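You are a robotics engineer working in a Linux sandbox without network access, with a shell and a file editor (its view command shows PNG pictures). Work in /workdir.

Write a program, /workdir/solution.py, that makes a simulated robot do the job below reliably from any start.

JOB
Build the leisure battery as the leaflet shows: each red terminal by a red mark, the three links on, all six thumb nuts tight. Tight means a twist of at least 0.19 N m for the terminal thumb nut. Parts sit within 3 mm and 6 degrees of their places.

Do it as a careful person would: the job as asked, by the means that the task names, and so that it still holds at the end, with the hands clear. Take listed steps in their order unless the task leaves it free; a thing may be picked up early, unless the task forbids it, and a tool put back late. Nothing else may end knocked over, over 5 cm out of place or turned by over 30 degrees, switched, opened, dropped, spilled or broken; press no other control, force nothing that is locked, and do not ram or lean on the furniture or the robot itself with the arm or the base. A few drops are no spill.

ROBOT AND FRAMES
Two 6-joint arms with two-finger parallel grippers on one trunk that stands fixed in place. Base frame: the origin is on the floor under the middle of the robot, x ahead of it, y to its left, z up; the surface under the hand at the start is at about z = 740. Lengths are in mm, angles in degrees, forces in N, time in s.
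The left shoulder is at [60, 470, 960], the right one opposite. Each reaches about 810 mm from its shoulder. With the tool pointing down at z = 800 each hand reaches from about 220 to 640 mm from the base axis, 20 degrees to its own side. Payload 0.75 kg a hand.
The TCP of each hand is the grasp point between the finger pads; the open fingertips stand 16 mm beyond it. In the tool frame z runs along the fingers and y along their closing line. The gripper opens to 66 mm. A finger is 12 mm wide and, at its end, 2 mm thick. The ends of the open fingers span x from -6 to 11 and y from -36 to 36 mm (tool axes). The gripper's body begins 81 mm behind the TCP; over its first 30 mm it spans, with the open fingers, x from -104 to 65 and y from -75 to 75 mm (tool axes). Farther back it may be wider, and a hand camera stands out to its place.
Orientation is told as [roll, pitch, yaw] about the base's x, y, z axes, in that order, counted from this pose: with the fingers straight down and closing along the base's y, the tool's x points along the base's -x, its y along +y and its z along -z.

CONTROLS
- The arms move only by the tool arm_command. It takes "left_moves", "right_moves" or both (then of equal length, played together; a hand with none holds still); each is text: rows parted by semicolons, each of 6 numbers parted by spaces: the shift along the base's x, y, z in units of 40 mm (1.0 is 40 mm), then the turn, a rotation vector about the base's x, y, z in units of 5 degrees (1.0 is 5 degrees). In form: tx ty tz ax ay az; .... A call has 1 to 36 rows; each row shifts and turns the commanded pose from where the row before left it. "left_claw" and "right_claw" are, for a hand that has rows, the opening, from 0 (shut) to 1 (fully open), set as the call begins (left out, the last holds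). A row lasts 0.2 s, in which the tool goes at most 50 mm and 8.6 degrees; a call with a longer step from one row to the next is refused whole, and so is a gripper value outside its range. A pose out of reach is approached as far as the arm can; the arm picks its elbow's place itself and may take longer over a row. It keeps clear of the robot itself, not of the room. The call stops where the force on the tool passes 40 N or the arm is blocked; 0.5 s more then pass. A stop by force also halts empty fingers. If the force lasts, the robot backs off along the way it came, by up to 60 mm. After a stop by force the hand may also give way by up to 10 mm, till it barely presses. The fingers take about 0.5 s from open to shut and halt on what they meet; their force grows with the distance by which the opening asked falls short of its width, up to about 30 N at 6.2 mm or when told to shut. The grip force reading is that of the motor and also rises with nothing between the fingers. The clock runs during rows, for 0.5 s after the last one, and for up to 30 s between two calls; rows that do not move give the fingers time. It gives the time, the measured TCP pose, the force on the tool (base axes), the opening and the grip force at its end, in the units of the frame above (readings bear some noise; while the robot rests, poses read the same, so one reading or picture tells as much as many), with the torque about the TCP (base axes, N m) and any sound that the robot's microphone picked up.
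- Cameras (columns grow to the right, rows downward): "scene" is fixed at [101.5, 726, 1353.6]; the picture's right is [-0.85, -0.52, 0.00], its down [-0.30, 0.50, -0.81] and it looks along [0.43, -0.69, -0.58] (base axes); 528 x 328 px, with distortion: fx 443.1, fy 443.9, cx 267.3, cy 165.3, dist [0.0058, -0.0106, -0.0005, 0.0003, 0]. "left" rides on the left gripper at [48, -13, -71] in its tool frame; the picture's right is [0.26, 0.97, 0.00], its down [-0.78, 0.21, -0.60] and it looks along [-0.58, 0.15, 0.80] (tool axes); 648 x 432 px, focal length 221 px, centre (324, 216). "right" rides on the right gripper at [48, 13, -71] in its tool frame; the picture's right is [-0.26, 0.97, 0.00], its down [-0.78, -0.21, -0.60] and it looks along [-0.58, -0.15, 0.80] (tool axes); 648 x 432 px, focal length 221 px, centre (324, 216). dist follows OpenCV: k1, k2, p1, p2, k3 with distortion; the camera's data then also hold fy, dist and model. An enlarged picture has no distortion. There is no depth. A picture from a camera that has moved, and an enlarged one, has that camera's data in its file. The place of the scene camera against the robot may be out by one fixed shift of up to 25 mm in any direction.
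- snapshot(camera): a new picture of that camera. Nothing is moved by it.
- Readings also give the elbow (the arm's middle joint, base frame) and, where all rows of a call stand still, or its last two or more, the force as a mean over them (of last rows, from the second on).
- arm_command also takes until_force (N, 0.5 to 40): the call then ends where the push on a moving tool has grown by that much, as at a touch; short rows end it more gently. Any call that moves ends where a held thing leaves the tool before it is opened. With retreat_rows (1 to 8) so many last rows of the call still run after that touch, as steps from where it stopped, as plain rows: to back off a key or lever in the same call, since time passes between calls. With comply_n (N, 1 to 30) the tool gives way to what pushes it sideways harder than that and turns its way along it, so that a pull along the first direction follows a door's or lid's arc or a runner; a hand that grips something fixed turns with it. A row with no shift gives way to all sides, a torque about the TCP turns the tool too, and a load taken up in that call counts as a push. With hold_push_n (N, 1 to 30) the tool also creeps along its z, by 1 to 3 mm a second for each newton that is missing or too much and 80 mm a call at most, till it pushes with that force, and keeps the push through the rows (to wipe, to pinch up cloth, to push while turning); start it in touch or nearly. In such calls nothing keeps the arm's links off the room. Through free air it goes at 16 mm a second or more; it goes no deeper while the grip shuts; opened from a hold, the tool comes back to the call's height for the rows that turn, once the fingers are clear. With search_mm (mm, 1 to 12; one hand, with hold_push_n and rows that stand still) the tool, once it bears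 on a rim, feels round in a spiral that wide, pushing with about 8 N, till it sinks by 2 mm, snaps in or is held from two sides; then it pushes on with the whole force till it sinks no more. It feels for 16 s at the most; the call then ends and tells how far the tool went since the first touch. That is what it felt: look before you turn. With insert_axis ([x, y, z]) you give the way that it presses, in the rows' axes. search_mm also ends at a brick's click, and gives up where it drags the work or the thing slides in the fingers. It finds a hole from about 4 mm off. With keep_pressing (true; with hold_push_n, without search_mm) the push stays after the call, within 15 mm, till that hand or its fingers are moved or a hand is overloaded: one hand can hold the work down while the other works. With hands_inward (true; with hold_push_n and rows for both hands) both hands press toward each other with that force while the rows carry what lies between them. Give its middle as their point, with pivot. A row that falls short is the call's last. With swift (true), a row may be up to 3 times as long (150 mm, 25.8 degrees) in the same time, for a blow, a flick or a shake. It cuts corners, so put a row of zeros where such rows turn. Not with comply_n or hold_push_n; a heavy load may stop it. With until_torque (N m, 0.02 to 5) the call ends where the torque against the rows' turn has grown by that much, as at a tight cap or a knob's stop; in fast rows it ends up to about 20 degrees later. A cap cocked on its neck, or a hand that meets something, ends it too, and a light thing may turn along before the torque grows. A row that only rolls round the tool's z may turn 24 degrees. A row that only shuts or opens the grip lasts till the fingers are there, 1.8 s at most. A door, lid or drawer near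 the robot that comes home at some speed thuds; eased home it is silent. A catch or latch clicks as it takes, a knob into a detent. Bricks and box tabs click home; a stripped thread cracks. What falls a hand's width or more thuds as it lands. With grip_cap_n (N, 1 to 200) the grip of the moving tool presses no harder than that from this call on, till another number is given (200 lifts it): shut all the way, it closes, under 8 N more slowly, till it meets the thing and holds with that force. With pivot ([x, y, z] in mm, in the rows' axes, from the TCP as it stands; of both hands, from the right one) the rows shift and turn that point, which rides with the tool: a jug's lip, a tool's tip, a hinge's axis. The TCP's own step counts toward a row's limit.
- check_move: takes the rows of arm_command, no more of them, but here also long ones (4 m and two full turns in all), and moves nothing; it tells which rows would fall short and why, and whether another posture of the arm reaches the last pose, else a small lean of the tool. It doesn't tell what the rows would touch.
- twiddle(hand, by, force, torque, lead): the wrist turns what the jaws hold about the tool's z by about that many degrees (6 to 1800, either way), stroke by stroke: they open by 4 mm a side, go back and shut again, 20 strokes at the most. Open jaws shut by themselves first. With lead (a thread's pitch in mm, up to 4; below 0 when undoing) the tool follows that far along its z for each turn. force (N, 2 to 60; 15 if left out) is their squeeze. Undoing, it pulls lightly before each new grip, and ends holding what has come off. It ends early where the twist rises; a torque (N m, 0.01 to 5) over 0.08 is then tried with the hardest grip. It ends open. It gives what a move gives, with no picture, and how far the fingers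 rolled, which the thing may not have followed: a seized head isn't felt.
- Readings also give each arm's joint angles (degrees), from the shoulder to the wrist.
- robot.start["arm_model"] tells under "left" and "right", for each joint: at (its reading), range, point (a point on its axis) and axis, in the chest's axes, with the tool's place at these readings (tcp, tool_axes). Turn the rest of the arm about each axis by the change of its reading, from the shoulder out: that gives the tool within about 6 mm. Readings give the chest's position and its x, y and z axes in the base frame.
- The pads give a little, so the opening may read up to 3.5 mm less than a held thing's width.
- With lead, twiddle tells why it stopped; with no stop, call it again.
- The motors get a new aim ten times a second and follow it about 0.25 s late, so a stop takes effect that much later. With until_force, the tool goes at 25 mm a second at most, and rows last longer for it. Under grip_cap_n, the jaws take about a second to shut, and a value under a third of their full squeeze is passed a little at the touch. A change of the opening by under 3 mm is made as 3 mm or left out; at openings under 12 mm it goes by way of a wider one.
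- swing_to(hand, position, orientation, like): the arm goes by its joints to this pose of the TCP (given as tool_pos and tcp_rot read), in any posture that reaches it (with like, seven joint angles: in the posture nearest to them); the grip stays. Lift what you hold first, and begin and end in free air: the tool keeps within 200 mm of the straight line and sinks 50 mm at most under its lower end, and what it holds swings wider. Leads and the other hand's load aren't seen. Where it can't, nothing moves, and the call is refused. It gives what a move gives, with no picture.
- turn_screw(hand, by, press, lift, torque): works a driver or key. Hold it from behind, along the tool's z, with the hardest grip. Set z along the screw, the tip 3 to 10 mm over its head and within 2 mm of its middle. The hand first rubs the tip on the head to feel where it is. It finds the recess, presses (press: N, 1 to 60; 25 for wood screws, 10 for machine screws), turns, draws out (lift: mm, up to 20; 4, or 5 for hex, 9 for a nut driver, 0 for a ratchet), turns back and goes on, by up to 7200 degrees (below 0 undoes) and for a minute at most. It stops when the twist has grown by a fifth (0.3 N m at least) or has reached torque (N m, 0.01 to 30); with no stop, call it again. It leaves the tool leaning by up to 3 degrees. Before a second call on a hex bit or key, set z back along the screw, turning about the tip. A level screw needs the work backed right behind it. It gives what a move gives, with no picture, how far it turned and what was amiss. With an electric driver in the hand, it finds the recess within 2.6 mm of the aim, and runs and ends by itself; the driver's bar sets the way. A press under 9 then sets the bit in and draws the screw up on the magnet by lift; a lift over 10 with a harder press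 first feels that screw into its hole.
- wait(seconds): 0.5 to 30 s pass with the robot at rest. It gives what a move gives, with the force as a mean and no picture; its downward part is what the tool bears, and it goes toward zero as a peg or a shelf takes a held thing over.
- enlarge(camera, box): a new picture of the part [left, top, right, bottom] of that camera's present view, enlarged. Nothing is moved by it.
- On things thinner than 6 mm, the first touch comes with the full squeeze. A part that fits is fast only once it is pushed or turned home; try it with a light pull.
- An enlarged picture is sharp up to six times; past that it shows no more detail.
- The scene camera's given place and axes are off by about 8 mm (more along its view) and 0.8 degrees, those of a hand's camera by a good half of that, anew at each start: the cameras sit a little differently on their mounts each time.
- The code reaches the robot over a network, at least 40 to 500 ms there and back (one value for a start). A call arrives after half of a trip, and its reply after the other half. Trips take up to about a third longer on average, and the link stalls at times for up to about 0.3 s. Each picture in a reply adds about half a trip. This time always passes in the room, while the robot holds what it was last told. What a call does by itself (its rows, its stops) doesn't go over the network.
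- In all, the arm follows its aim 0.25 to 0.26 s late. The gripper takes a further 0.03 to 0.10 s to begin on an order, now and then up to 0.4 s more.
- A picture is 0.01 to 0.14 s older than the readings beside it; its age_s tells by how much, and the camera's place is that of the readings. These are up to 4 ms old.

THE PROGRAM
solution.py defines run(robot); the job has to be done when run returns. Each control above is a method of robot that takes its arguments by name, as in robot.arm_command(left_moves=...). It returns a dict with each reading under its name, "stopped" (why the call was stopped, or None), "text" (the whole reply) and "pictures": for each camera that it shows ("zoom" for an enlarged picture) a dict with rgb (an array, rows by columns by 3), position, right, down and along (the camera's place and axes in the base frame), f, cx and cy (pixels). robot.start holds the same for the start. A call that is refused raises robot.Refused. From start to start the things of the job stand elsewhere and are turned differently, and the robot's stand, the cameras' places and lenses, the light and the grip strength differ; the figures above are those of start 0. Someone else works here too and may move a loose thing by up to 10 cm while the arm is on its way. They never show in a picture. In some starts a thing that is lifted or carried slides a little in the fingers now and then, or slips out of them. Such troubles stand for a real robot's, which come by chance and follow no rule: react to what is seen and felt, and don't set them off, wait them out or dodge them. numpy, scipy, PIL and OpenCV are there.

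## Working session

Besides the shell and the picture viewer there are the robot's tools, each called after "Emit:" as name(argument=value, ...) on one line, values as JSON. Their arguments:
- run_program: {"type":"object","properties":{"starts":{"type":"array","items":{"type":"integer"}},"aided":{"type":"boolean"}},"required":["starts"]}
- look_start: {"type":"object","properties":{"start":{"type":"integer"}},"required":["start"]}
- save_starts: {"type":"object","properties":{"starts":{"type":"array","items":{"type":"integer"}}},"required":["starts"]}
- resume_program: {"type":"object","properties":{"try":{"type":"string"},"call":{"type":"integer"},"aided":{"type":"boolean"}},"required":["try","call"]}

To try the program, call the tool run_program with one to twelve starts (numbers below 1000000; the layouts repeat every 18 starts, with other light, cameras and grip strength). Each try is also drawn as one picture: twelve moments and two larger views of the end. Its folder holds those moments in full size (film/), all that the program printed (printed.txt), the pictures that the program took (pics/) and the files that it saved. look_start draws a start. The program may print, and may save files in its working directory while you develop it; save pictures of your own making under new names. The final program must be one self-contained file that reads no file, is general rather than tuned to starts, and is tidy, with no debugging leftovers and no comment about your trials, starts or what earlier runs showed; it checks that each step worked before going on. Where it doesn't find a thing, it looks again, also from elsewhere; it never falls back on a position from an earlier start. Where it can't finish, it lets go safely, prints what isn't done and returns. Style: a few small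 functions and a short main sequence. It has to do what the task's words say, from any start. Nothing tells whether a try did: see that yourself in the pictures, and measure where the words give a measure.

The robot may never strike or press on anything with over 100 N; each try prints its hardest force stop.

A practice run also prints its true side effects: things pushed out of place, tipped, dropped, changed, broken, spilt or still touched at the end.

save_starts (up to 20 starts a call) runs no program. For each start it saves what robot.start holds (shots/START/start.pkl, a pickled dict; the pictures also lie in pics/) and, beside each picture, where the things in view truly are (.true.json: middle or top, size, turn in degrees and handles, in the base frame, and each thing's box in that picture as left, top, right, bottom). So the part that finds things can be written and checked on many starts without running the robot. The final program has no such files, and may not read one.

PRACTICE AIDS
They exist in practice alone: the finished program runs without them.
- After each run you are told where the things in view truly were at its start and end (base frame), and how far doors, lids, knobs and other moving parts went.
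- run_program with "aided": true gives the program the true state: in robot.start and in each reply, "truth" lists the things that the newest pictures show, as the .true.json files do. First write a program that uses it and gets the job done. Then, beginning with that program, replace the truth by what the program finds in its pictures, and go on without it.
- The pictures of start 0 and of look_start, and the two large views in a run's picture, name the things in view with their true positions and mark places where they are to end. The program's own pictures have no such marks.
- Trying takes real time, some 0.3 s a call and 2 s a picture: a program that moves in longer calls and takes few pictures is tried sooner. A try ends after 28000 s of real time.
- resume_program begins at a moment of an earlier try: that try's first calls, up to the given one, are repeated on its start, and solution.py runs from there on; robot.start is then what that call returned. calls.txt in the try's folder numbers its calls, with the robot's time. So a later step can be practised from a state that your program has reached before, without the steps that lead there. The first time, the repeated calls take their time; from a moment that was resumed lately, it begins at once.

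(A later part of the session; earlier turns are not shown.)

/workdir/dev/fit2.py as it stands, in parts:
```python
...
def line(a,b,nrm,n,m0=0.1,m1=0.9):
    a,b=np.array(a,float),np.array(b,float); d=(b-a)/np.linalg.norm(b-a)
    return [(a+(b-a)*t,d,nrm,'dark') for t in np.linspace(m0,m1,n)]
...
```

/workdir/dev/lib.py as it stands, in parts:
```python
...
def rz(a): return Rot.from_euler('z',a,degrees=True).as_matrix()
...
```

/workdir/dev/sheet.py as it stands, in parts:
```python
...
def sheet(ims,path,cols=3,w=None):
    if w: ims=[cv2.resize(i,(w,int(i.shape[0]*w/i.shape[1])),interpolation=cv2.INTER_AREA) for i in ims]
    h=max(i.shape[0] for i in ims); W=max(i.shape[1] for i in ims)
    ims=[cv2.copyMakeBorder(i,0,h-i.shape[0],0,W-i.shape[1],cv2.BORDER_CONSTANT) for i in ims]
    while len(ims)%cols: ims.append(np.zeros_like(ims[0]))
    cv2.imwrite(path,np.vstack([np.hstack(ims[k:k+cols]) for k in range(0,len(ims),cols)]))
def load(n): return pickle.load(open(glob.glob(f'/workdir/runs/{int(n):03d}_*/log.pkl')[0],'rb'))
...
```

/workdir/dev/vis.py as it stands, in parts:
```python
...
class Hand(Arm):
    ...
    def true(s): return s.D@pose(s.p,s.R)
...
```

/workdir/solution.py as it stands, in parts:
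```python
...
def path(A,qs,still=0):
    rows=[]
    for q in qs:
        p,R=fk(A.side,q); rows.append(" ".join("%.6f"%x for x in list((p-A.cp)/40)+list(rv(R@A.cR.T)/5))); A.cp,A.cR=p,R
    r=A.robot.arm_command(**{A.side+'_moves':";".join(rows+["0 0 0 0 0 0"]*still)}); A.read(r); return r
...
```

```bash
cd /workdir; ls; ls runs; wc -l dev/*.py; cat dev/lib.py
```

```text
dev
pics
runs
shots
solution.py
start0
tmp
002_start0
003_start0
004_start12
005_start0
006_start0
007_start0
008_start0
009_start0
   85 dev/fit0.py
   33 dev/fit1.py
   59 dev/fit2.py
   55 dev/lib.py
   14 dev/sheet.py
   49 dev/vis.py
  295 total
import numpy as np, cv2, pickle, json, time
from scipy.spatial.transform import Rotation as Rot
np.set_printoptions(precision=2, suppress=True, linewidth=170)
R0=np.diag([-1.,1,-1])
def ori(rpy): return Rot.from_euler('xyz',rpy,degrees=True).as_matrix()@R0
def rpy(R): return Rot.from_matrix(R@R0).as_euler('xyz',degrees=True)
def rz(a): return Rot.from_euler('z',a,degrees=True).as_matrix()
def ry(a): return Rot.from_euler('y',a,degrees=True).as_matrix()
def rx(a): return Rot.from_euler('x',a,degrees=True).as_matrix()
def rv(R): return Rot.from_matrix(R).as_rotvec(degrees=True)
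def rm(v): return Rot.from_rotvec(v,degrees=True).as_matrix()
SH={'left':np.array([60,470,960.]),'right':np.array([60,-470,960.])}
L1=np.hypot(300,60); OFF=np.degrees(np.arctan2(60,300)); L3=199.7
def fk(side,q):
    A=rz(q[0]); B=A@ry(q[1]); C=B@ry(q[2]); D=C@rx(q[3])@ry(q[4])@rx(q[5])
    p=SH[side]+B@[60,0,300]+C@[300,0,0]+D@[L3,0,0]
    return p, D@ry(90)
def ik(side,p,R):
    w=p-R[:,2]*L3-SH[side]; q0=np.degrees(np.arctan2(w[1],w[0])); r=np.hypot(*w[:2]); d=min(np.linalg.norm(w),L1+300-1e-6)
    a=np.degrees(np.arccos((L1**2+d*d-300**2)/(2*L1*d))); b=np.degrees(np.arccos((300**2+d*d-L1**2)/(2*300*d)))
    el=np.degrees(np.arctan2(w[2],r)); q1=90-(el+a)-OFF; q2=-(el-b)-q1
    M=(rz(q0)@ry(q1+q2)).T@R@ry(-90)
    q4=np.degrees(np.arccos(np.clip(M[0,0],-1,1))); q3=np.degrees(np.arctan2(M[1,0],-M[2,0])); q5=np.degrees(np.arctan2(M[0,1],M[0,2]))
    return np.array([q0,q1,q2,q3,q4,q5])
LOG=[]
def dump(): pickle.dump(LOG,open('log.pkl','wb'))
class Arm:
    def __init__(s,robot,side):
        s.robot,s.side=robot,side; s.read(robot.start); s.cp,s.cR=s.p.copy(),s.R.copy(); s.n=0
    def read(s,r):
        s.r=r; s.p=np.array(r[s.side+'_tool_pos']); s.R=ori(r[s.side+'_tcp_rot']); s.f=np.array(r[s.side+'_contact_force']); s.gap=r[s.side+'_finger_gap']
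    def cmd(s,p=None,R=None,claw=None,still=0,step=30,turn=8,n=None,**k):
        p=s.cp if p is None else np.array(p,float); R=s.cR if R is None else R
        d=p-s.cp; v=rv(R@s.cR.T)
        n=n or int(max(1,np.ceil(np.linalg.norm(d)/step),np.ceil(np.linalg.norm(v)/turn)))
        row=" ".join("%.6f"%x for x in list(d/n/40)+list(v/n/5))
        k[s.side+'_moves']=";".join([row]*n+["0 0 0 0 0 0"]*still)
        if claw is not None: k[s.side+'_claw']=claw
        r=s.robot.arm_command(**k); s.cp,s.cR=p.copy(),R.copy(); s.read(r)
        LOG.append(dict(kind='move',side=s.side,cp=s.cp,cR=s.cR,r={a:b for a,b in r.items() if a!='pictures'}))
        if r['stopped']: print('STOP',r['stopped'])
        return r
    def goto(s,p,R=None,it=2,**k):
        p=np.array(p,float); R=s.R if R is None else R
        s.cmd(p+s.cp-s.p, rm(rv(s.cR@s.R.T))@R,**k)
        for i in range(it): s.cmd(s.cp+p-s.p, R@s.R.T@s.cR)
    def pic(s,box=None,tag='',cam=None):
        cam=cam or s.side
        r=s.robot.enlarge(camera=cam,box=box) if box else s.robot.snapshot(camera=cam)
        P=r['pictures']['zoom' if box else cam]
        LOG.append(dict(kind='pic',side=s.side,cam=cam,tag=tag,P=P,p=s.p,R=s.R,gap=s.gap,truth=r.get('truth')))
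        return P
    def show(s,tag=''):
        print(tag,'t',s.r['t'],'p',s.p,'rpy',rpy(s.R),'cmd-p',s.cp-s.p,'f',s.f,'tq',s.r[s.side+'_wrist_torque'],'gap',s.gap,s.r[s.side+'_gripper_force'],s.r.get('sound',''))
def truth(r,name): return [t for t in r['truth'] if t['name']==name]
```

```bash
cd /workdir; cat dev/fit0.py dev/vis.py; cat dev/sheet.py; cat solution.py
```

```text
import sys; sys.path.insert(0,'/workdir/dev')
from lib import *
from sheet import *
from scipy.optimize import least_squares
from scipy.ndimage import map_coordinates
def camT(P):
    R=np.array([P['right'],P['down'],P['along']]).T; u,_,v=np.linalg.svd(R); T=np.eye(4); T[:3,:3]=u@v; T[:3,3]=P['position']; return T
def pose(p,R): T=np.eye(4); T[:3,:3]=R; T[:3,3]=p; return T
def tr(T,X): return X@T[:3,:3].T+T[:3,3]
def proj(P,X): return X[:,:2]/X[:,2:]*P['f']+[P['cx'],P['cy']]-0.5
def chans(rgb):
    x=cv2.GaussianBlur(rgb.astype(np.float32),(0,0),0.7)/255; R,G,B=x[...,0],x[...,1],x[...,2]
    return {'lum':(R+G+B)/3,'dark':-(R+G+B)/3,'red':R-(G+B)/2,'blue':B-R,'green':G-(R+B)/2,'yellow':(R+G)/2-B,'nblue':R-B,'nred':(G+B)/2-R,'nB':-B}
def rect(x0,x1,y0,y1,z,ch,n=(8,8),m=0.12):
    out=[]
    for (a,b,nn,k) in (((x0,y0),(x1,y0),(0,1),n[0]),((x0,y1),(x1,y1),(0,-1),n[0]),((x0,y0),(x0,y1),(1,0),n[1]),((x1,y0),(x1,y1),(-1,0),n[1])):
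        for t in np.linspace(m,1-m,k):
            p=np.array(a)*(1-t)+np.array(b)*t; d=np.array(b)-np.array(a); d=d/np.linalg.norm(d)
            out.append(([*p,z],[*d,0],[*nn,0],ch))
    return out
def circ(x,y,z,r,ch,n=32):
    return [([x+r*np.cos(a),y+r*np.sin(a),z],[-np.sin(a),np.cos(a),0],[-np.cos(a),-np.sin(a),0],ch) for a in np.arange(n)*2*np.pi/n]
def pack(E): return np.array([e[0] for e in E]),np.array([e[1] for e in E]),np.array([e[2] for e in E]),[e[3] for e in E]
def search(P,C,T,M,rng,thr=0.02):
    X,D,N,ch=M; Xc=tr(T,X); u=proj(P,Xc); t=proj(P,tr(T,X+D*0.1))-u; n=np.c_[-t[:,1],t[:,0]]; n/=np.linalg.norm(n,axis=1)[:,None]
    s=np.sign(((proj(P,tr(T,X+N*0.1))-u)*n).sum(1)); n*=s[:,None]
    k=np.arange(-rng-1,rng+1.01,0.5); S=u[:,None]+n[:,None]*k[None,:,None]
    V=np.zeros(S.shape[:2])
    for c in set(ch):
        i=np.array([x==c for x in ch]); V[i]=map_coordinates(C[c],[S[i,:,1],S[i,:,0]],order=1,mode='nearest')
    G=V[:,2:]-V[:,:-2]; kk=k[1:-1]; j=np.argmax((G*np.exp(-0.5*(kk/rng)**2))[:,1:-1],1)+1; r=np.arange(len(j))
    a,b,c=G[r,j-1],G[r,j],G[r,j+1]; off=kk[j]+0.5*np.clip(0.5*(a-c)/np.minimum(a-2*b+c,-1e-9),-1,1)
    h,w=C['lum'].shape; ok=(b>thr)&(u[:,0]>3)&(u[:,0]<w-4)&(u[:,1]>3)&(u[:,1]<h-4)&(Xc[:,2]>10)
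    return u+n*off[:,None],n,ok
def upd(T,x): return T@pose(x[:3],rm(x[3:6]))
def fit(P,C,T,M,rngs):
    for rng in rngs:
        q,n,ok=search(P,C,T,M,rng)
        f=lambda x:((proj(P,tr(upd(T,x),M[0]))-q)*n).sum(1)[ok]
        r=least_squares(f,np.zeros(6),loss='cauchy',f_scale=max(0.4,rng/5)); T=upd(T,r.x)
    return T,np.mean(abs(r.fun)<0.7),ok.sum()
def draw(P,T,M,k=2):
    im=cv2.resize(P['rgb'][:,:,::-1],None,fx=k,fy=k,interpolation=cv2.INTER_CUBIC)
    for u in proj(P,tr(T,M[0])):
        if abs(u).max()<5000: cv2.circle(im,tuple(np.round((u+0.5)*k-0.5).astype(int).tolist()),1,(0,255,0),-1)
    return im
def bundle(views,model,par,rounds=(3,2,2)):
    keys=list(par); v=np.array([par[k] for k in keys],float); Ts=[x[2] for x in views]
    for rng in rounds:
        M=model(dict(zip(keys,v))); obs=[search(P,C,T,M,rng*max(1,P['f']/450)) for (P,C,_),T in zip(views,Ts)]
        def f(x):
            X=model(dict(zip(keys,x[:len(v)])))[0]
            return np.concatenate([((proj(P,tr(upd(T,x[len(v)+6*i:len(v)+6*i+6]),X))-q)*n).sum(1)[ok] for i,((P,_,_),T,(q,n,ok)) in enumerate(zip(views,Ts,obs))])
        r=least_squares(f,np.r_[v,np.zeros(6*len(views))],loss='cauchy',f_scale=0.4,max_nfev=30)
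        Ts=[upd(T,r.x[len(v)+6*i:len(v)+6*i+6]) for i,T in enumerate(Ts)]; v=r.x[:len(v)]
    print({k:round(float(x),2) for k,x in zip(keys,v)},'med res',np.median(abs(r.fun)))
    return dict(zip(keys,v)),Ts
CASE=dict(x0=-85.5,bw=41.5,bl=91.5,mw=26,m0=47.5,m1=56.5,W=118,xa=-114,xb=114,g0=85,g1=110,gy=43,gz=4,pitch=46)
def case_model(p):
    p={**CASE,**p}; E=[]
    for i in range(4):
        x=p['x0']+p['pitch']*i
        E+=rect(x-p['bw']/2,x+p['bw']/2,-p['bl']/2,p['bl']/2,0,'dark',(6,12))
        for s in (1,-1):
            y=sorted((s*p['m0'],s*p['m1'])); E+=rect(x-p['mw']/2,x+p['mw']/2,*y,0,'red' if (s>0)==(i%2==0) else 'dark',(5,2),0.2)
    E+=rect(p['xa'],p['xb'],-p['W']/2,p['W']/2,0,'blue',(24,12),0.04)
    E+=rect(p['g0'],p['g1'],-p['gy'],p['gy'],p['gz'],'green',(4,10))
    return pack(E)
if __name__=='__main__':
    L=[e for e in load(5) if e['kind']=='pic']; W=pose([424,105,780],rz(2)); M=case_model({}); ims=[]; views=[]
    for i,e in enumerate(L):
        if e['tag'] not in('case','casez','fing'): continue
        P=e['P']; C=chans(P['rgb']); T0=np.linalg.inv(camT(P))@W; k=P['f']/221
        if e['tag']=='casez': T0=T
        best=None
        for dx in ((0,) if k>1.5 else (0,-12,12)):
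          for dy in ((0,) if k>1.5 else (0,-12,12)):
            r=fit(P,C,T0@pose([dx,dy,0],np.eye(3)),M,[4,2,2] if k>1.5 else [14,10,6,3,2])
            if best is None or r[1]*r[2]>best[1]*best[2]: best=r
        T=best[0]; Ct=W@np.linalg.inv(T); D=Ct@np.linalg.inv(camT(P))
        print(i,e['tag'],np.round(best[1:],2),'p',e['p'],rpy(e['R']),'tcp err',tr(D,e['p'][None])[0]-e['p'],'rot err',rv(D[:3,:3]))
        if e['tag']!='fing': ims.append(draw(P,T,M,1)); views.append((P,C,T))
    sheet(ims[::2][:6],'/workdir/tmp/s.png',3)
    par={k:v for k,v in CASE.items() if k not in('pitch','xa')}
    bundle(views,case_model,par)
from fit0 import *
def mount(side):
    s=1 if side=='right' else -1
    a=np.array([-0.5772,-0.1525*s,0.8023]); a/=np.linalg.norm(a); r=np.array([-0.2555*s,0.9668,0.]); r-=a*(a@r); r/=np.linalg.norm(r)
    return pose([47.5,13*s,-70.8],np.array([r,np.cross(a,r),a]).T)
from fit2 import fing_model
FP=dict(xa=8.5,xc=-1.45,t=1.64,ox=13.65,oy=13.22,ix=-10.6,iy=2.49,y0=-0.06)
def calibrate(side,P,gap=66):
    M=fing_model(FP,gap); C=chans(P['rgb']); T0=np.linalg.inv(mount(side)); sc=[]
    lg=np.log(0.05+C['lum'])
    for d in np.mgrid[-12:13:1.5,-9:10:1.5,-18:19:3].reshape(3,-1).T:
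        T=pose(d,np.eye(3))@T0; u=proj(P,tr(T,M[0]+M[2]*0.9)); v=proj(P,tr(T,M[0]-M[2]*0.9))
        f=lambda u:map_coordinates(lg,[u[:,1],u[:,0]],order=1)
        sc.append((np.clip(f(v)-f(u),-0.5,0.7).sum(),T))
    T=max(sc,key=lambda x:x[0])[1]
    for rng in (5,3,2,2):
        q,n,ok=search(P,C,T,M,rng*P['f']/221*0.8)
        def f(x):
            U=upd(T,x); return np.r_[((proj(P,tr(U,M[0]))-q)*n).sum(1)[ok],rv((U@mount(side))[:3,:3])/0.3*0.15]
        T=upd(T,least_squares(f,np.zeros(6),loss='cauchy',f_scale=0.4).x)
    return np.linalg.inv(T)
CP=dict(x0=-87,bw=41.2,bl=91.2,mw=26,m0=48,m1=57,W=118,xb=114,g0=81,g1=109,gy=45,gz=3)
CASEM=case_model(CP)
from fit1 import cell_model
CELLM=cell_model(dict(w=39.8,l=89.8,zb=-1.5,ty=28,rr=14,wr=8,pr=8,pz=15))
def multi(P,T0,M,span=12,rngs=(14,10,6,3,2)):
    C=chans(P['rgb']); best=None
    for dx in (0,-span,span):
        for dy in (0,-span,span):
            r=fit(P,C,T0@pose([dx,dy,0],np.eye(3)),M,rngs)
            if best is None or r[1]*r[2]>best[1]*best[2]: best=r
    return best
class Hand(Arm):
    def __init__(s,robot,side):
        super().__init__(robot,side); s.cam=mount(side); s.D=np.eye(4)
    def cal(s):
        s.cam=calibrate(s.side,s.pic([200,120,448,285],tag='cal'),s.gap); print(s.side,'mount',s.cam[:3,3]-mount(s.side)[:3,3])
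    def rd(s,P): return camT(P)@np.linalg.inv(mount(s.side))
    def true(s): return s.D@pose(s.p,s.R)
    def locate(s,W,M,box=None,span=12,tag='loc'):
        """measure the true tool pose against a thing whose pose W is known"""
        P=s.pic(box,tag=tag); T0=np.linalg.inv(s.D@s.rd(P)@s.cam)@W
        T,q,n=multi(P,T0,M,span) if span else fit(P,chans(P['rgb']),T0,M,[8,5,3,2])
        Tt=W@np.linalg.inv(T)@np.linalg.inv(s.cam); Rd=s.rd(P); s.D=Tt@np.linalg.inv(Rd)
        s.p,s.R=Rd[:3,3],Rd[:3,:3]
        print('  locate q %.2f n %d'%(q,n),'true',Tt[:3,3],rpy(Tt[:3,:3]),'err',Tt[:3,3]-Rd[:3,3],rv(s.D[:3,:3]))
        return Tt
    def to(s,p,R,it=1,**k):
        T=np.linalg.inv(s.D)@pose(p,R); s.goto(T[:3,3],T[:3,:3],it=it,**k)
import sys,pickle,glob,cv2,numpy as np
def sheet(ims,path,cols=3,w=None):
    if w: ims=[cv2.resize(i,(w,int(i.shape[0]*w/i.shape[1])),interpolation=cv2.INTER_AREA) for i in ims]
    h=max(i.shape[0] for i in ims); W=max(i.shape[1] for i in ims)
    ims=[cv2.copyMakeBorder(i,0,h-i.shape[0],0,W-i.shape[1],cv2.BORDER_CONSTANT) for i in ims]
    while len(ims)%cols: ims.append(np.zeros_like(ims[0]))
    cv2.imwrite(path,np.vstack([np.hstack(ims[k:k+cols]) for k in range(0,len(ims),cols)]))
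def load(n): return pickle.load(open(glob.glob(f'/workdir/runs/{int(n):03d}_*/log.pkl')[0],'rb'))
if __name__=='__main__':
    L=[e for e in load(sys.argv[1]) if e['kind']=='pic']; ims=[]
    for i,e in enumerate(L):
        if sys.argv[2]=='all' or e['tag'] in sys.argv[2].split(',') or str(i) in sys.argv[2].split(','):
            im=e['P']['rgb'][:,:,::-1].copy(); cv2.putText(im,f"{i} {e['tag']}",(5,22),0,0.7,(0,255,0),2); ims.append(im)
    sheet(ims,'/workdir/tmp/s.png',int(sys.argv[3]) if len(sys.argv)>3 else 3,int(sys.argv[4]) if len(sys.argv)>4 else None)
import sys; sys.path.insert(0,'/workdir/dev')
from vis import *
def path(A,qs,still=0):
    rows=[]
    for q in qs:
        p,R=fk(A.side,q); rows.append(" ".join("%.6f"%x for x in list((p-A.cp)/40)+list(rv(R@A.cR.T)/5))); A.cp,A.cR=p,R
    r=A.robot.arm_command(**{A.side+'_moves':";".join(rows+["0 0 0 0 0 0"]*still)}); A.read(r); return r
def run(robot):
    Rr=Hand(robot,'right'); L=Hand(robot,'left')
    L.goto([300,100,960],ori([0,0,0]),it=0,still=2); L.cal()
    W=pose([424,105,780],rz(2))
    L.cmd([410,105,880],ori([0,0,90]),still=3)
    L.locate(W,CASEM)
    q0=ik('left',L.cp,L.cR); out=[]
    st=np.array([1,1.5,-1,1.5,1.5,1.5])*0.1
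    q=q0.copy()
    for s in [0,0]+[1]*14+[0,0,0]+[-1]*22+[0,0]+[1]*14:
        q=q+s*st; r=path(L,[q],still=1); p,R=L.p,L.R
        T=L.locate(W,CASEM,span=0)
        out.append(dict(q=q,p=p,R=R,j=r['left_joint angles'],cp=L.p,cR=L.R,T=T,f=r['left_contact_force'],tq=r['left_wrist_torque']))
    pickle.dump(out,open('out.pkl','wb'))
```

View /workdir/start0/pics/000_scene.png

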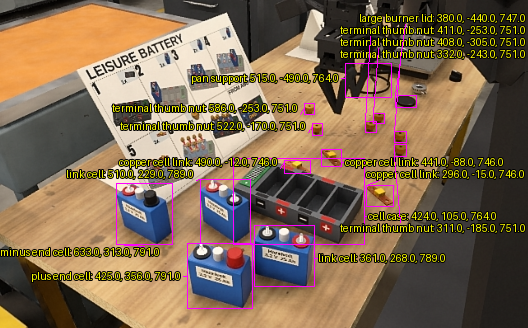

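```bash
cd /workdir; ls tmp; ls shots/0 shots/0/pics; cat > dev/lay.py <<'E'
import sys; sys.path.insert(0,'/workdir/dev')
from lib import *
from sheet import sheet
import glob
def things(s):
    T={}
    for f in sorted(glob.glob(f'/workdir/shots/{s}/pics/*.true.json')):
        d=json.load(open(f))
        L=d if isinstance(d,list) else d.get('things',d)
        for t in L: T[(t['name'],tuple(t['centre']))]=t
    return list(T.values())
if __name__=='__main__':
    ims=[]
    for s in range(18):
        im=np.full((400,620,3),255,np.uint8); k=0.52
        P=lambda x,y:(int(310-y*k),int(400-(x-100)*k))
        for sy in (470,-470):
            cv2.circle(im,P(60,sy),int(570*k),(200,200,200),1)
        for t in things(s):
            c=t['centre']; w,l=t['size'][:2]; R=rz(t['yaw'])[:2,:2]
            pts=np.array([P(*(np.array(c[:2])+R@[a*w/2,b*l/2])) for a,b in((1,1),(1,-1),(-1,-1),(-1,1))])
            col={'cell case':(0,0,0),'link cell':(255,0,0),'minus end cell':(128,0,0),'plus end cell':(255,0,255),'copper cell link':(0,128,255),'terminal thumb nut':(0,0,255)}.get(t['name'],(150,150,150))
            cv2.polylines(im,[pts],True,col,1)
            if t['name']=='cell case': cv2.line(im,P(*c[:2]),P(*(np.array(c[:2])+R@[114,0])),(0,160,0),2)
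            if 'cell' in t['name'] and col[2]!=255 and col!=(0,0,0) or t['name']=='plus end cell': cv2.circle(im,P(*(np.array(c[:2])+R@[0,28])),3,(0,0,255),-1)
        cv2.putText(im,str(s),(5,25),0,0.8,(0,0,0),2); cv2.rectangle(im,(0,0),(619,399),(0,0,0),1); ims.append(im)
    sheet(ims[:9],'/workdir/tmp/lay1.png',3); sheet(ims[9:],'/workdir/tmp/lay2.png',3)
E
python3 dev/lay.py; head -c 900 shots/0/pics/000_scene.true.json
```

```text
a.png
b.png
cellviews.pkl
lay.png
layouts.py
s.png
s1.png
scenes0.png
scenes1.png
scenes2.png
shots/0:
pics
start.pkl

shots/0/pics:
000_left.json
000_left.png
000_left.true.json
000_right.json
000_right.png
000_right.true.json
000_scene.json
000_scene.png
000_scene.true.json
{"time_s": 0.0, "things": [{"name": "cell case", "centre": [424.0, 105.0, 764.0], "size": [228.0, 118.0, 49.0], "yaw": 2.0, "tilt": 0, "foot_top_z": [740.0, 789.0], "box": [233, 158, 364, 244]}, {"name": "minus end cell", "centre": [633.0, 313.0, 791.0], "size": [40.0, 90.0, 102.0], "yaw": -92.0, "tilt": 0, "foot_top_z": [740.0, 842.0], "box": [116, 183, 172, 244]}, {"name": "link cell", "centre": [510.0, 229.0, 789.0], "size": [40.0, 90.0, 98.0], "yaw": -100.0, "tilt": 0, "foot_top_z": [740.0, 838.0], "box": [200, 179, 250, 243]}, {"name": "link cell", "centre": [361.0, 268.0, 789.0], "size": [40.0, 90.0, 98.0], "yaw": 104.0, "tilt": 0, "foot_top_z": [740.0, 838.0], "box": [254, 225, 314, 286]}, {"name": "plus end cell", "centre": [425.0, 356.0, 791.0], "size": [40.0, 90.0, 102.0], "yaw": 103.0, "tilt": 0, "foot_top_z": [740.0, 842.0], "box": [187, 243, 252, 308]}, {"name": "copper cell
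```

View /workdir/tmp/lay1.png

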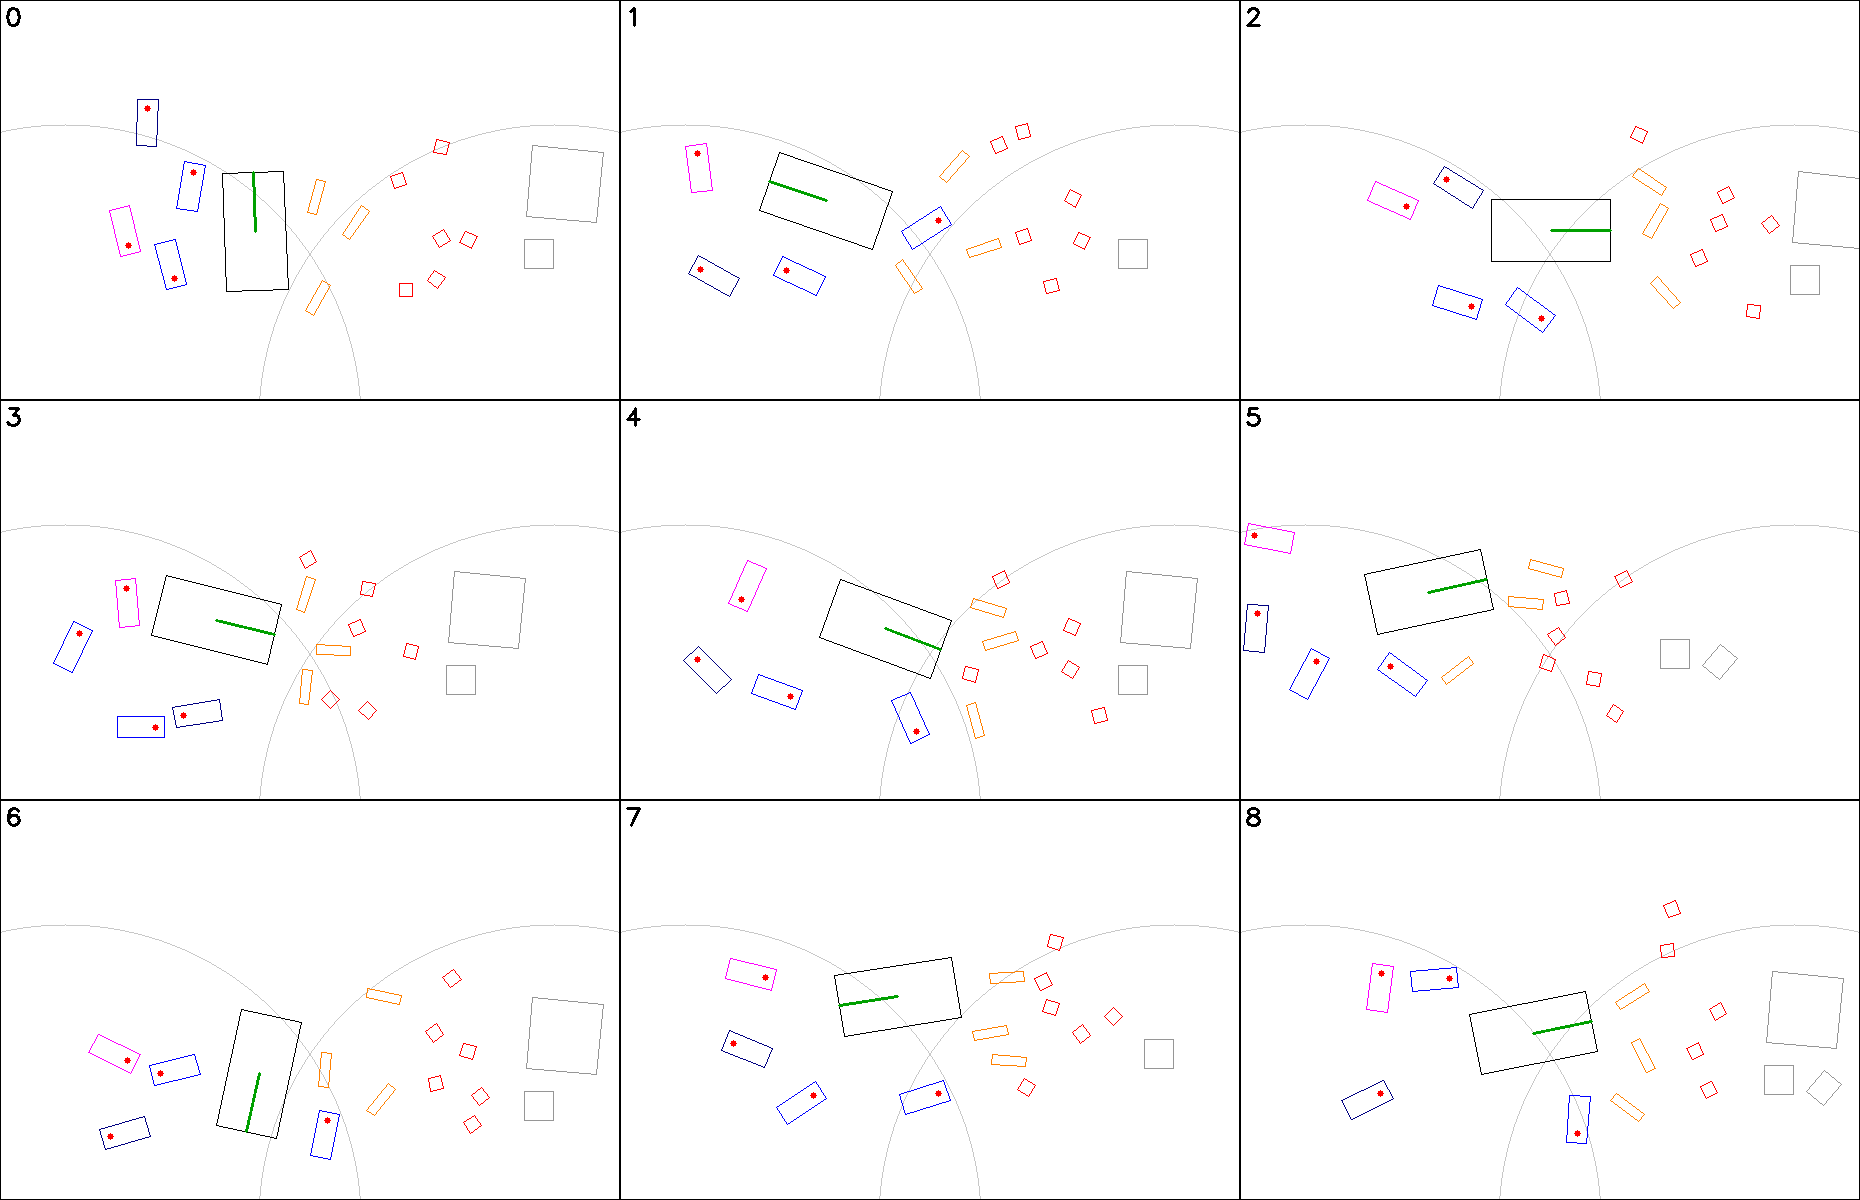

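View /workdir/tmp/lay2.png

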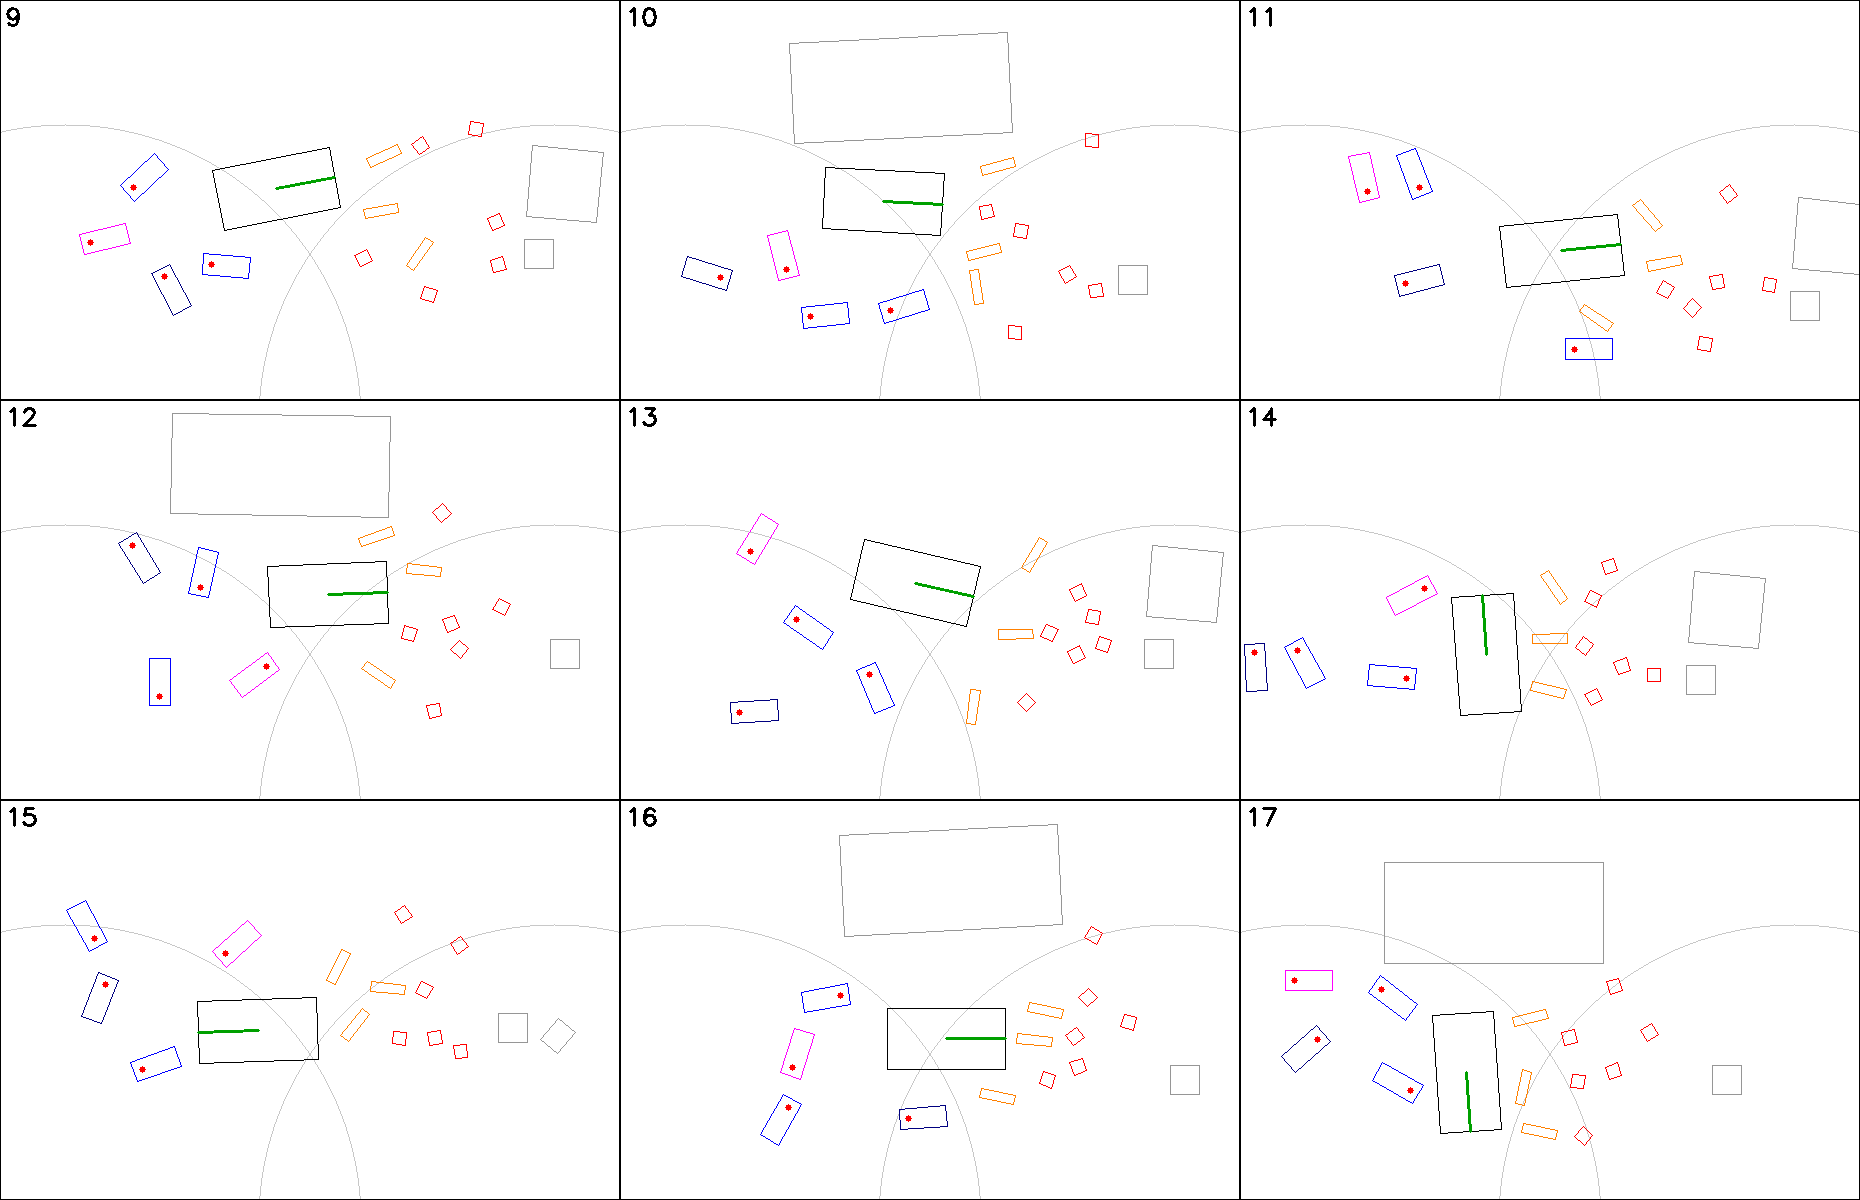

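```bash
cd /workdir; python3 - <<'E'
import sys; sys.path.insert(0,'dev')
from sheet import *
ims=[cv2.imread(f'shots/{s}/pics/000_right.png') for s in range(18)]
sheet(ims[:12],'tmp/a.png',4,480)
E
python3 dev/sheet.py 5 34,35,36,37,38,39,40,41,42,43,44,45 4 480; cat dev/fit1.py dev/fit2.py
```

```text
from fit0 import *
CELL=dict(w=40,l=90,zb=-1.0,ty=27,rr=15,rz=3,wr=8.5,pr=7.5,pz=18,sr=2.2,sz=18)
def arc(x,y,z,r,ch,n,eye,far):
    E=circ(x,y,z,r,ch,n)
    if far is None: return E
    d=np.array([x,y])-eye[:2]; d=d/np.linalg.norm(d)
    return E
def cell_model(p):
    p={**CELL,**p}
    E=rect(-p['w']/2,p['w']/2,-p['l']/2,p['l']/2,p['zb'],'blue',(6,16),0.1)
    E+=circ(0,p['ty'],p['rz'],p['rr'],'red',32)+circ(0,p['ty'],p['rz'],p['wr'],'nred',24)
    E+=circ(0,-p['ty'],p['rz'],p['rr'],'nB',32)+circ(0,-p['ty'],p['rz'],p['wr'],'lum',24)
    E+=circ(0,0,p['pz'],p['pr'],'lum',24)
    return pack(E)
if __name__=='__main__':
    L=[e for e in load(5) if e['kind']=='pic']; M=cell_model({}); ims=[]; views=[]
    W=pose([361,268,820],rz(104))
    for i in range(24,30):
        e=L[i]; P=e['P']; C=chans(P['rgb']); T0=np.linalg.inv(camT(P))@W; k=P['f']/221
        if k>1.5: T0=T
        best=None
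        for dx in ((0,) if k>1.5 else (0,-8,8)):
          for dy in ((0,) if k>1.5 else (0,-8,8)):
            r=fit(P,C,T0@pose([dx,dy,0 if k>1.5 else 10],np.eye(3)),M,[4,2,2] if k>1.5 else [14,10,6,3,2])
            if best is None or r[1]*r[2]>best[1]*best[2]: best=r
        T=best[0]; Ct=W@np.linalg.inv(T); D=Ct@np.linalg.inv(camT(P))
        print(i,e['tag'],np.round(best[1:],2),'p',e['p'],rpy(e['R']),'tcp err',tr(D,e['p'][None])[0]-e['p'],'rot err',rv(D[:3,:3]))
        views.append((P,C,T))
    par={k:v for k,v in CELL.items() if k not in('l','sr','sz','rz')}
    p,Ts=bundle(views,cell_model,par,(3,3,2,2))
    M=cell_model(p)
    sheet([draw(views[i][0],Ts[i],M,2)[:800,250:1250] for i in (3,5)],'/workdir/tmp/s.png',2)
    pickle.dump((views,Ts),open('/workdir/tmp/cellviews.pkl','wb'))
from fit0 import *
def mount(side):
    s=1 if side=='right' else -1
    a=np.array([-0.5770,-0.1525*s,0.8023]); a/=np.linalg.norm(a); r=np.array([-0.2555*s,0.9668,0.]); r-=a*(a@r); r/=np.linalg.norm(r)
    return pose([48,13*s,-71],np.array([r,np.cross(a,r),a]).T)
FING=dict(xa=6,xc=-6,z=16,t=1.6,ox=11,oy=12,ix=-9,iy=0,y0=0)
def line(a,b,nrm,n,m0=0.1,m1=0.9):
    a,b=np.array(a,float),np.array(b,float); d=(b-a)/np.linalg.norm(b-a)
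    return [(a+(b-a)*t,d,nrm,'dark') for t in np.linspace(m0,m1,n)]
def fing_model(p,gap):
    p={**FING,**p}; E=[]
    for s in (1,-1):
        g=gap/2+p['y0']; A=(p['xa'],s*g,p['z']); B=(p['xa'],s*(g+p['t']),p['z']); C=(p['xc'],s*g,p['z'])
        E+=line(A,C,(0,s*0.7,-0.7),8,0.15,0.85)+line(B,(p['ox'],s*(g+p['oy']),-10),(-1,0,0),14,0.08,1)+line(C,(p['ix'],s*(g+p['iy']),-10),(0,s,0),14,0.08,1)
        E+=line(A,B,(0,0,-1),2,0.4,0.6)
    return pack(E)
if __name__=='__main__':
    L=[e for e in load(6) if e['kind']=='pic']
    P=L[1]['P']
    def ray(u): return mount('right')[:3,:3]@np.array([(u[0]+.5-P['cx'])/P['f'],(u[1]+.5-P['cy'])/P['f'],1])
    o=mount('right')[:3,3]
    def tri(us,s):
        A=[];b=[]
        for u,g in zip(us,(66,50,33,16)):
            d=ray(u); d/=np.linalg.norm(d); Q=np.eye(3)-np.outer(d,d); A.append(Q); b.append(Q@(o-[0,s*g/2,0]))
        return np.linalg.lstsq(np.vstack(A),np.concatenate(b),rcond=None)[0]
    print('A-',tri([(113,154),(158,143),(208,131),(259,118)],-1),'B-',tri([(106,155),(150,144),(201,131),(250,119)],-1),'C-',tri([(139,201),(182,192),(229,181),(277,168)],-1))
    print('A+',tri([(523,51),(470,64),(413,78),(358,92)],1),'C+',tri([(527,112),(475,123),(424,137),(371,149)],1))
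    sets=[('right',[(e['P'],e['gap']) for e in L[:8]]),('left',[(e['P'],e['gap']) for e in [e for e in load(5) if e['kind']=='pic'][:8]])]
    for i in range(1,18):
        s=pickle.load(open(f'/workdir/shots/{i}/start.pkl','rb'))
        for side in('left','right'): sets.append((side,[(s['pictures'][side],66)]))
    Cs=[[chans(P['rgb']) for P,g in V] for _,V in sets]
    Ts=[]
    for (side,V),C in zip(sets,Cs):
        best=None; M=fing_model({},66); P=V[0][0]; T0=np.linalg.inv(mount(side))
        sc=[]
        for d in np.mgrid[-9:10:1.5,-9:10:1.5,-9:10:3].reshape(3,-1).T:
            T=pose(d,np.eye(3))@T0; u=proj(P,tr(T,M[0]+M[2]*0.9)); v=proj(P,tr(T,M[0]-M[2]*0.9))
            f=lambda u:np.log(0.05+map_coordinates(C[0]['lum'],[u[:,1],u[:,0]],order=1))
            sc.append((np.clip(f(v)-f(u),-0.5,0.7).sum(),T))
        Ts.append(max(sc,key=lambda x:x[0])[1])
    keys=['xa','xc','t','ox','oy','ix','iy','y0']; v=np.array([FING[k] for k in keys],float)
    for rng in (5,3,2,2):
        p=dict(zip(keys,v))
        obs=[[search(P,c,T,fing_model(p,g),rng*P['f']/221*0.8) for (P,g),c in zip(V,C)] for (_,V),C,T in zip(sets,Cs,Ts)]
        def f(x):
            p=dict(zip(keys,x[:len(v)])); X={g:fing_model(p,g)[0] for g in (66,50,33,16)}; out=[]
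            for i,((side,V),T,O) in enumerate(zip(sets,Ts,obs)):
                T=upd(T,x[len(v)+6*i:len(v)+6*i+6])
                for (P,g),(q,n,ok) in zip(V,O): out.append(((proj(P,tr(T,X[g]))-q)*n).sum(1)[ok])
                D=T@mount(side); out.append(np.r_[D[:3,3]/3,rv(D[:3,:3])/0.3]*0.15)
            return np.concatenate(out)
        r=least_squares(f,np.r_[v,np.zeros(6*len(sets))],loss='cauchy',f_scale=0.4,max_nfev=12)
        Ts=[upd(T,r.x[len(v)+6*i:len(v)+6*i+6]) for i,T in enumerate(Ts)]; v=r.x[:len(v)]
        print(dict(zip(keys,np.round(v,2).tolist())),np.median(abs(r.fun)))
    D=np.array([np.r_[np.linalg.inv(T)[:3,3]-mount(s)[:3,3],rv((T@mount(s))[:3,:3])] for (s,_),T in zip(sets,Ts)]); print(D[:12],D.mean(0),D.std(0))
    p=dict(zip(keys,v))
    sheet([draw(sets[i][1][j][0],Ts[i],fing_model(p,sets[i][1][j][1]),1 if j else 2)[(0 if j else 250):(432 if j else 682),(0 if j else 324):(648 if j else 972)] for i,j in((0,1),(0,7),(1,1),(1,7),(2,0),(5,0))],'/workdir/tmp/s.png',3)
```

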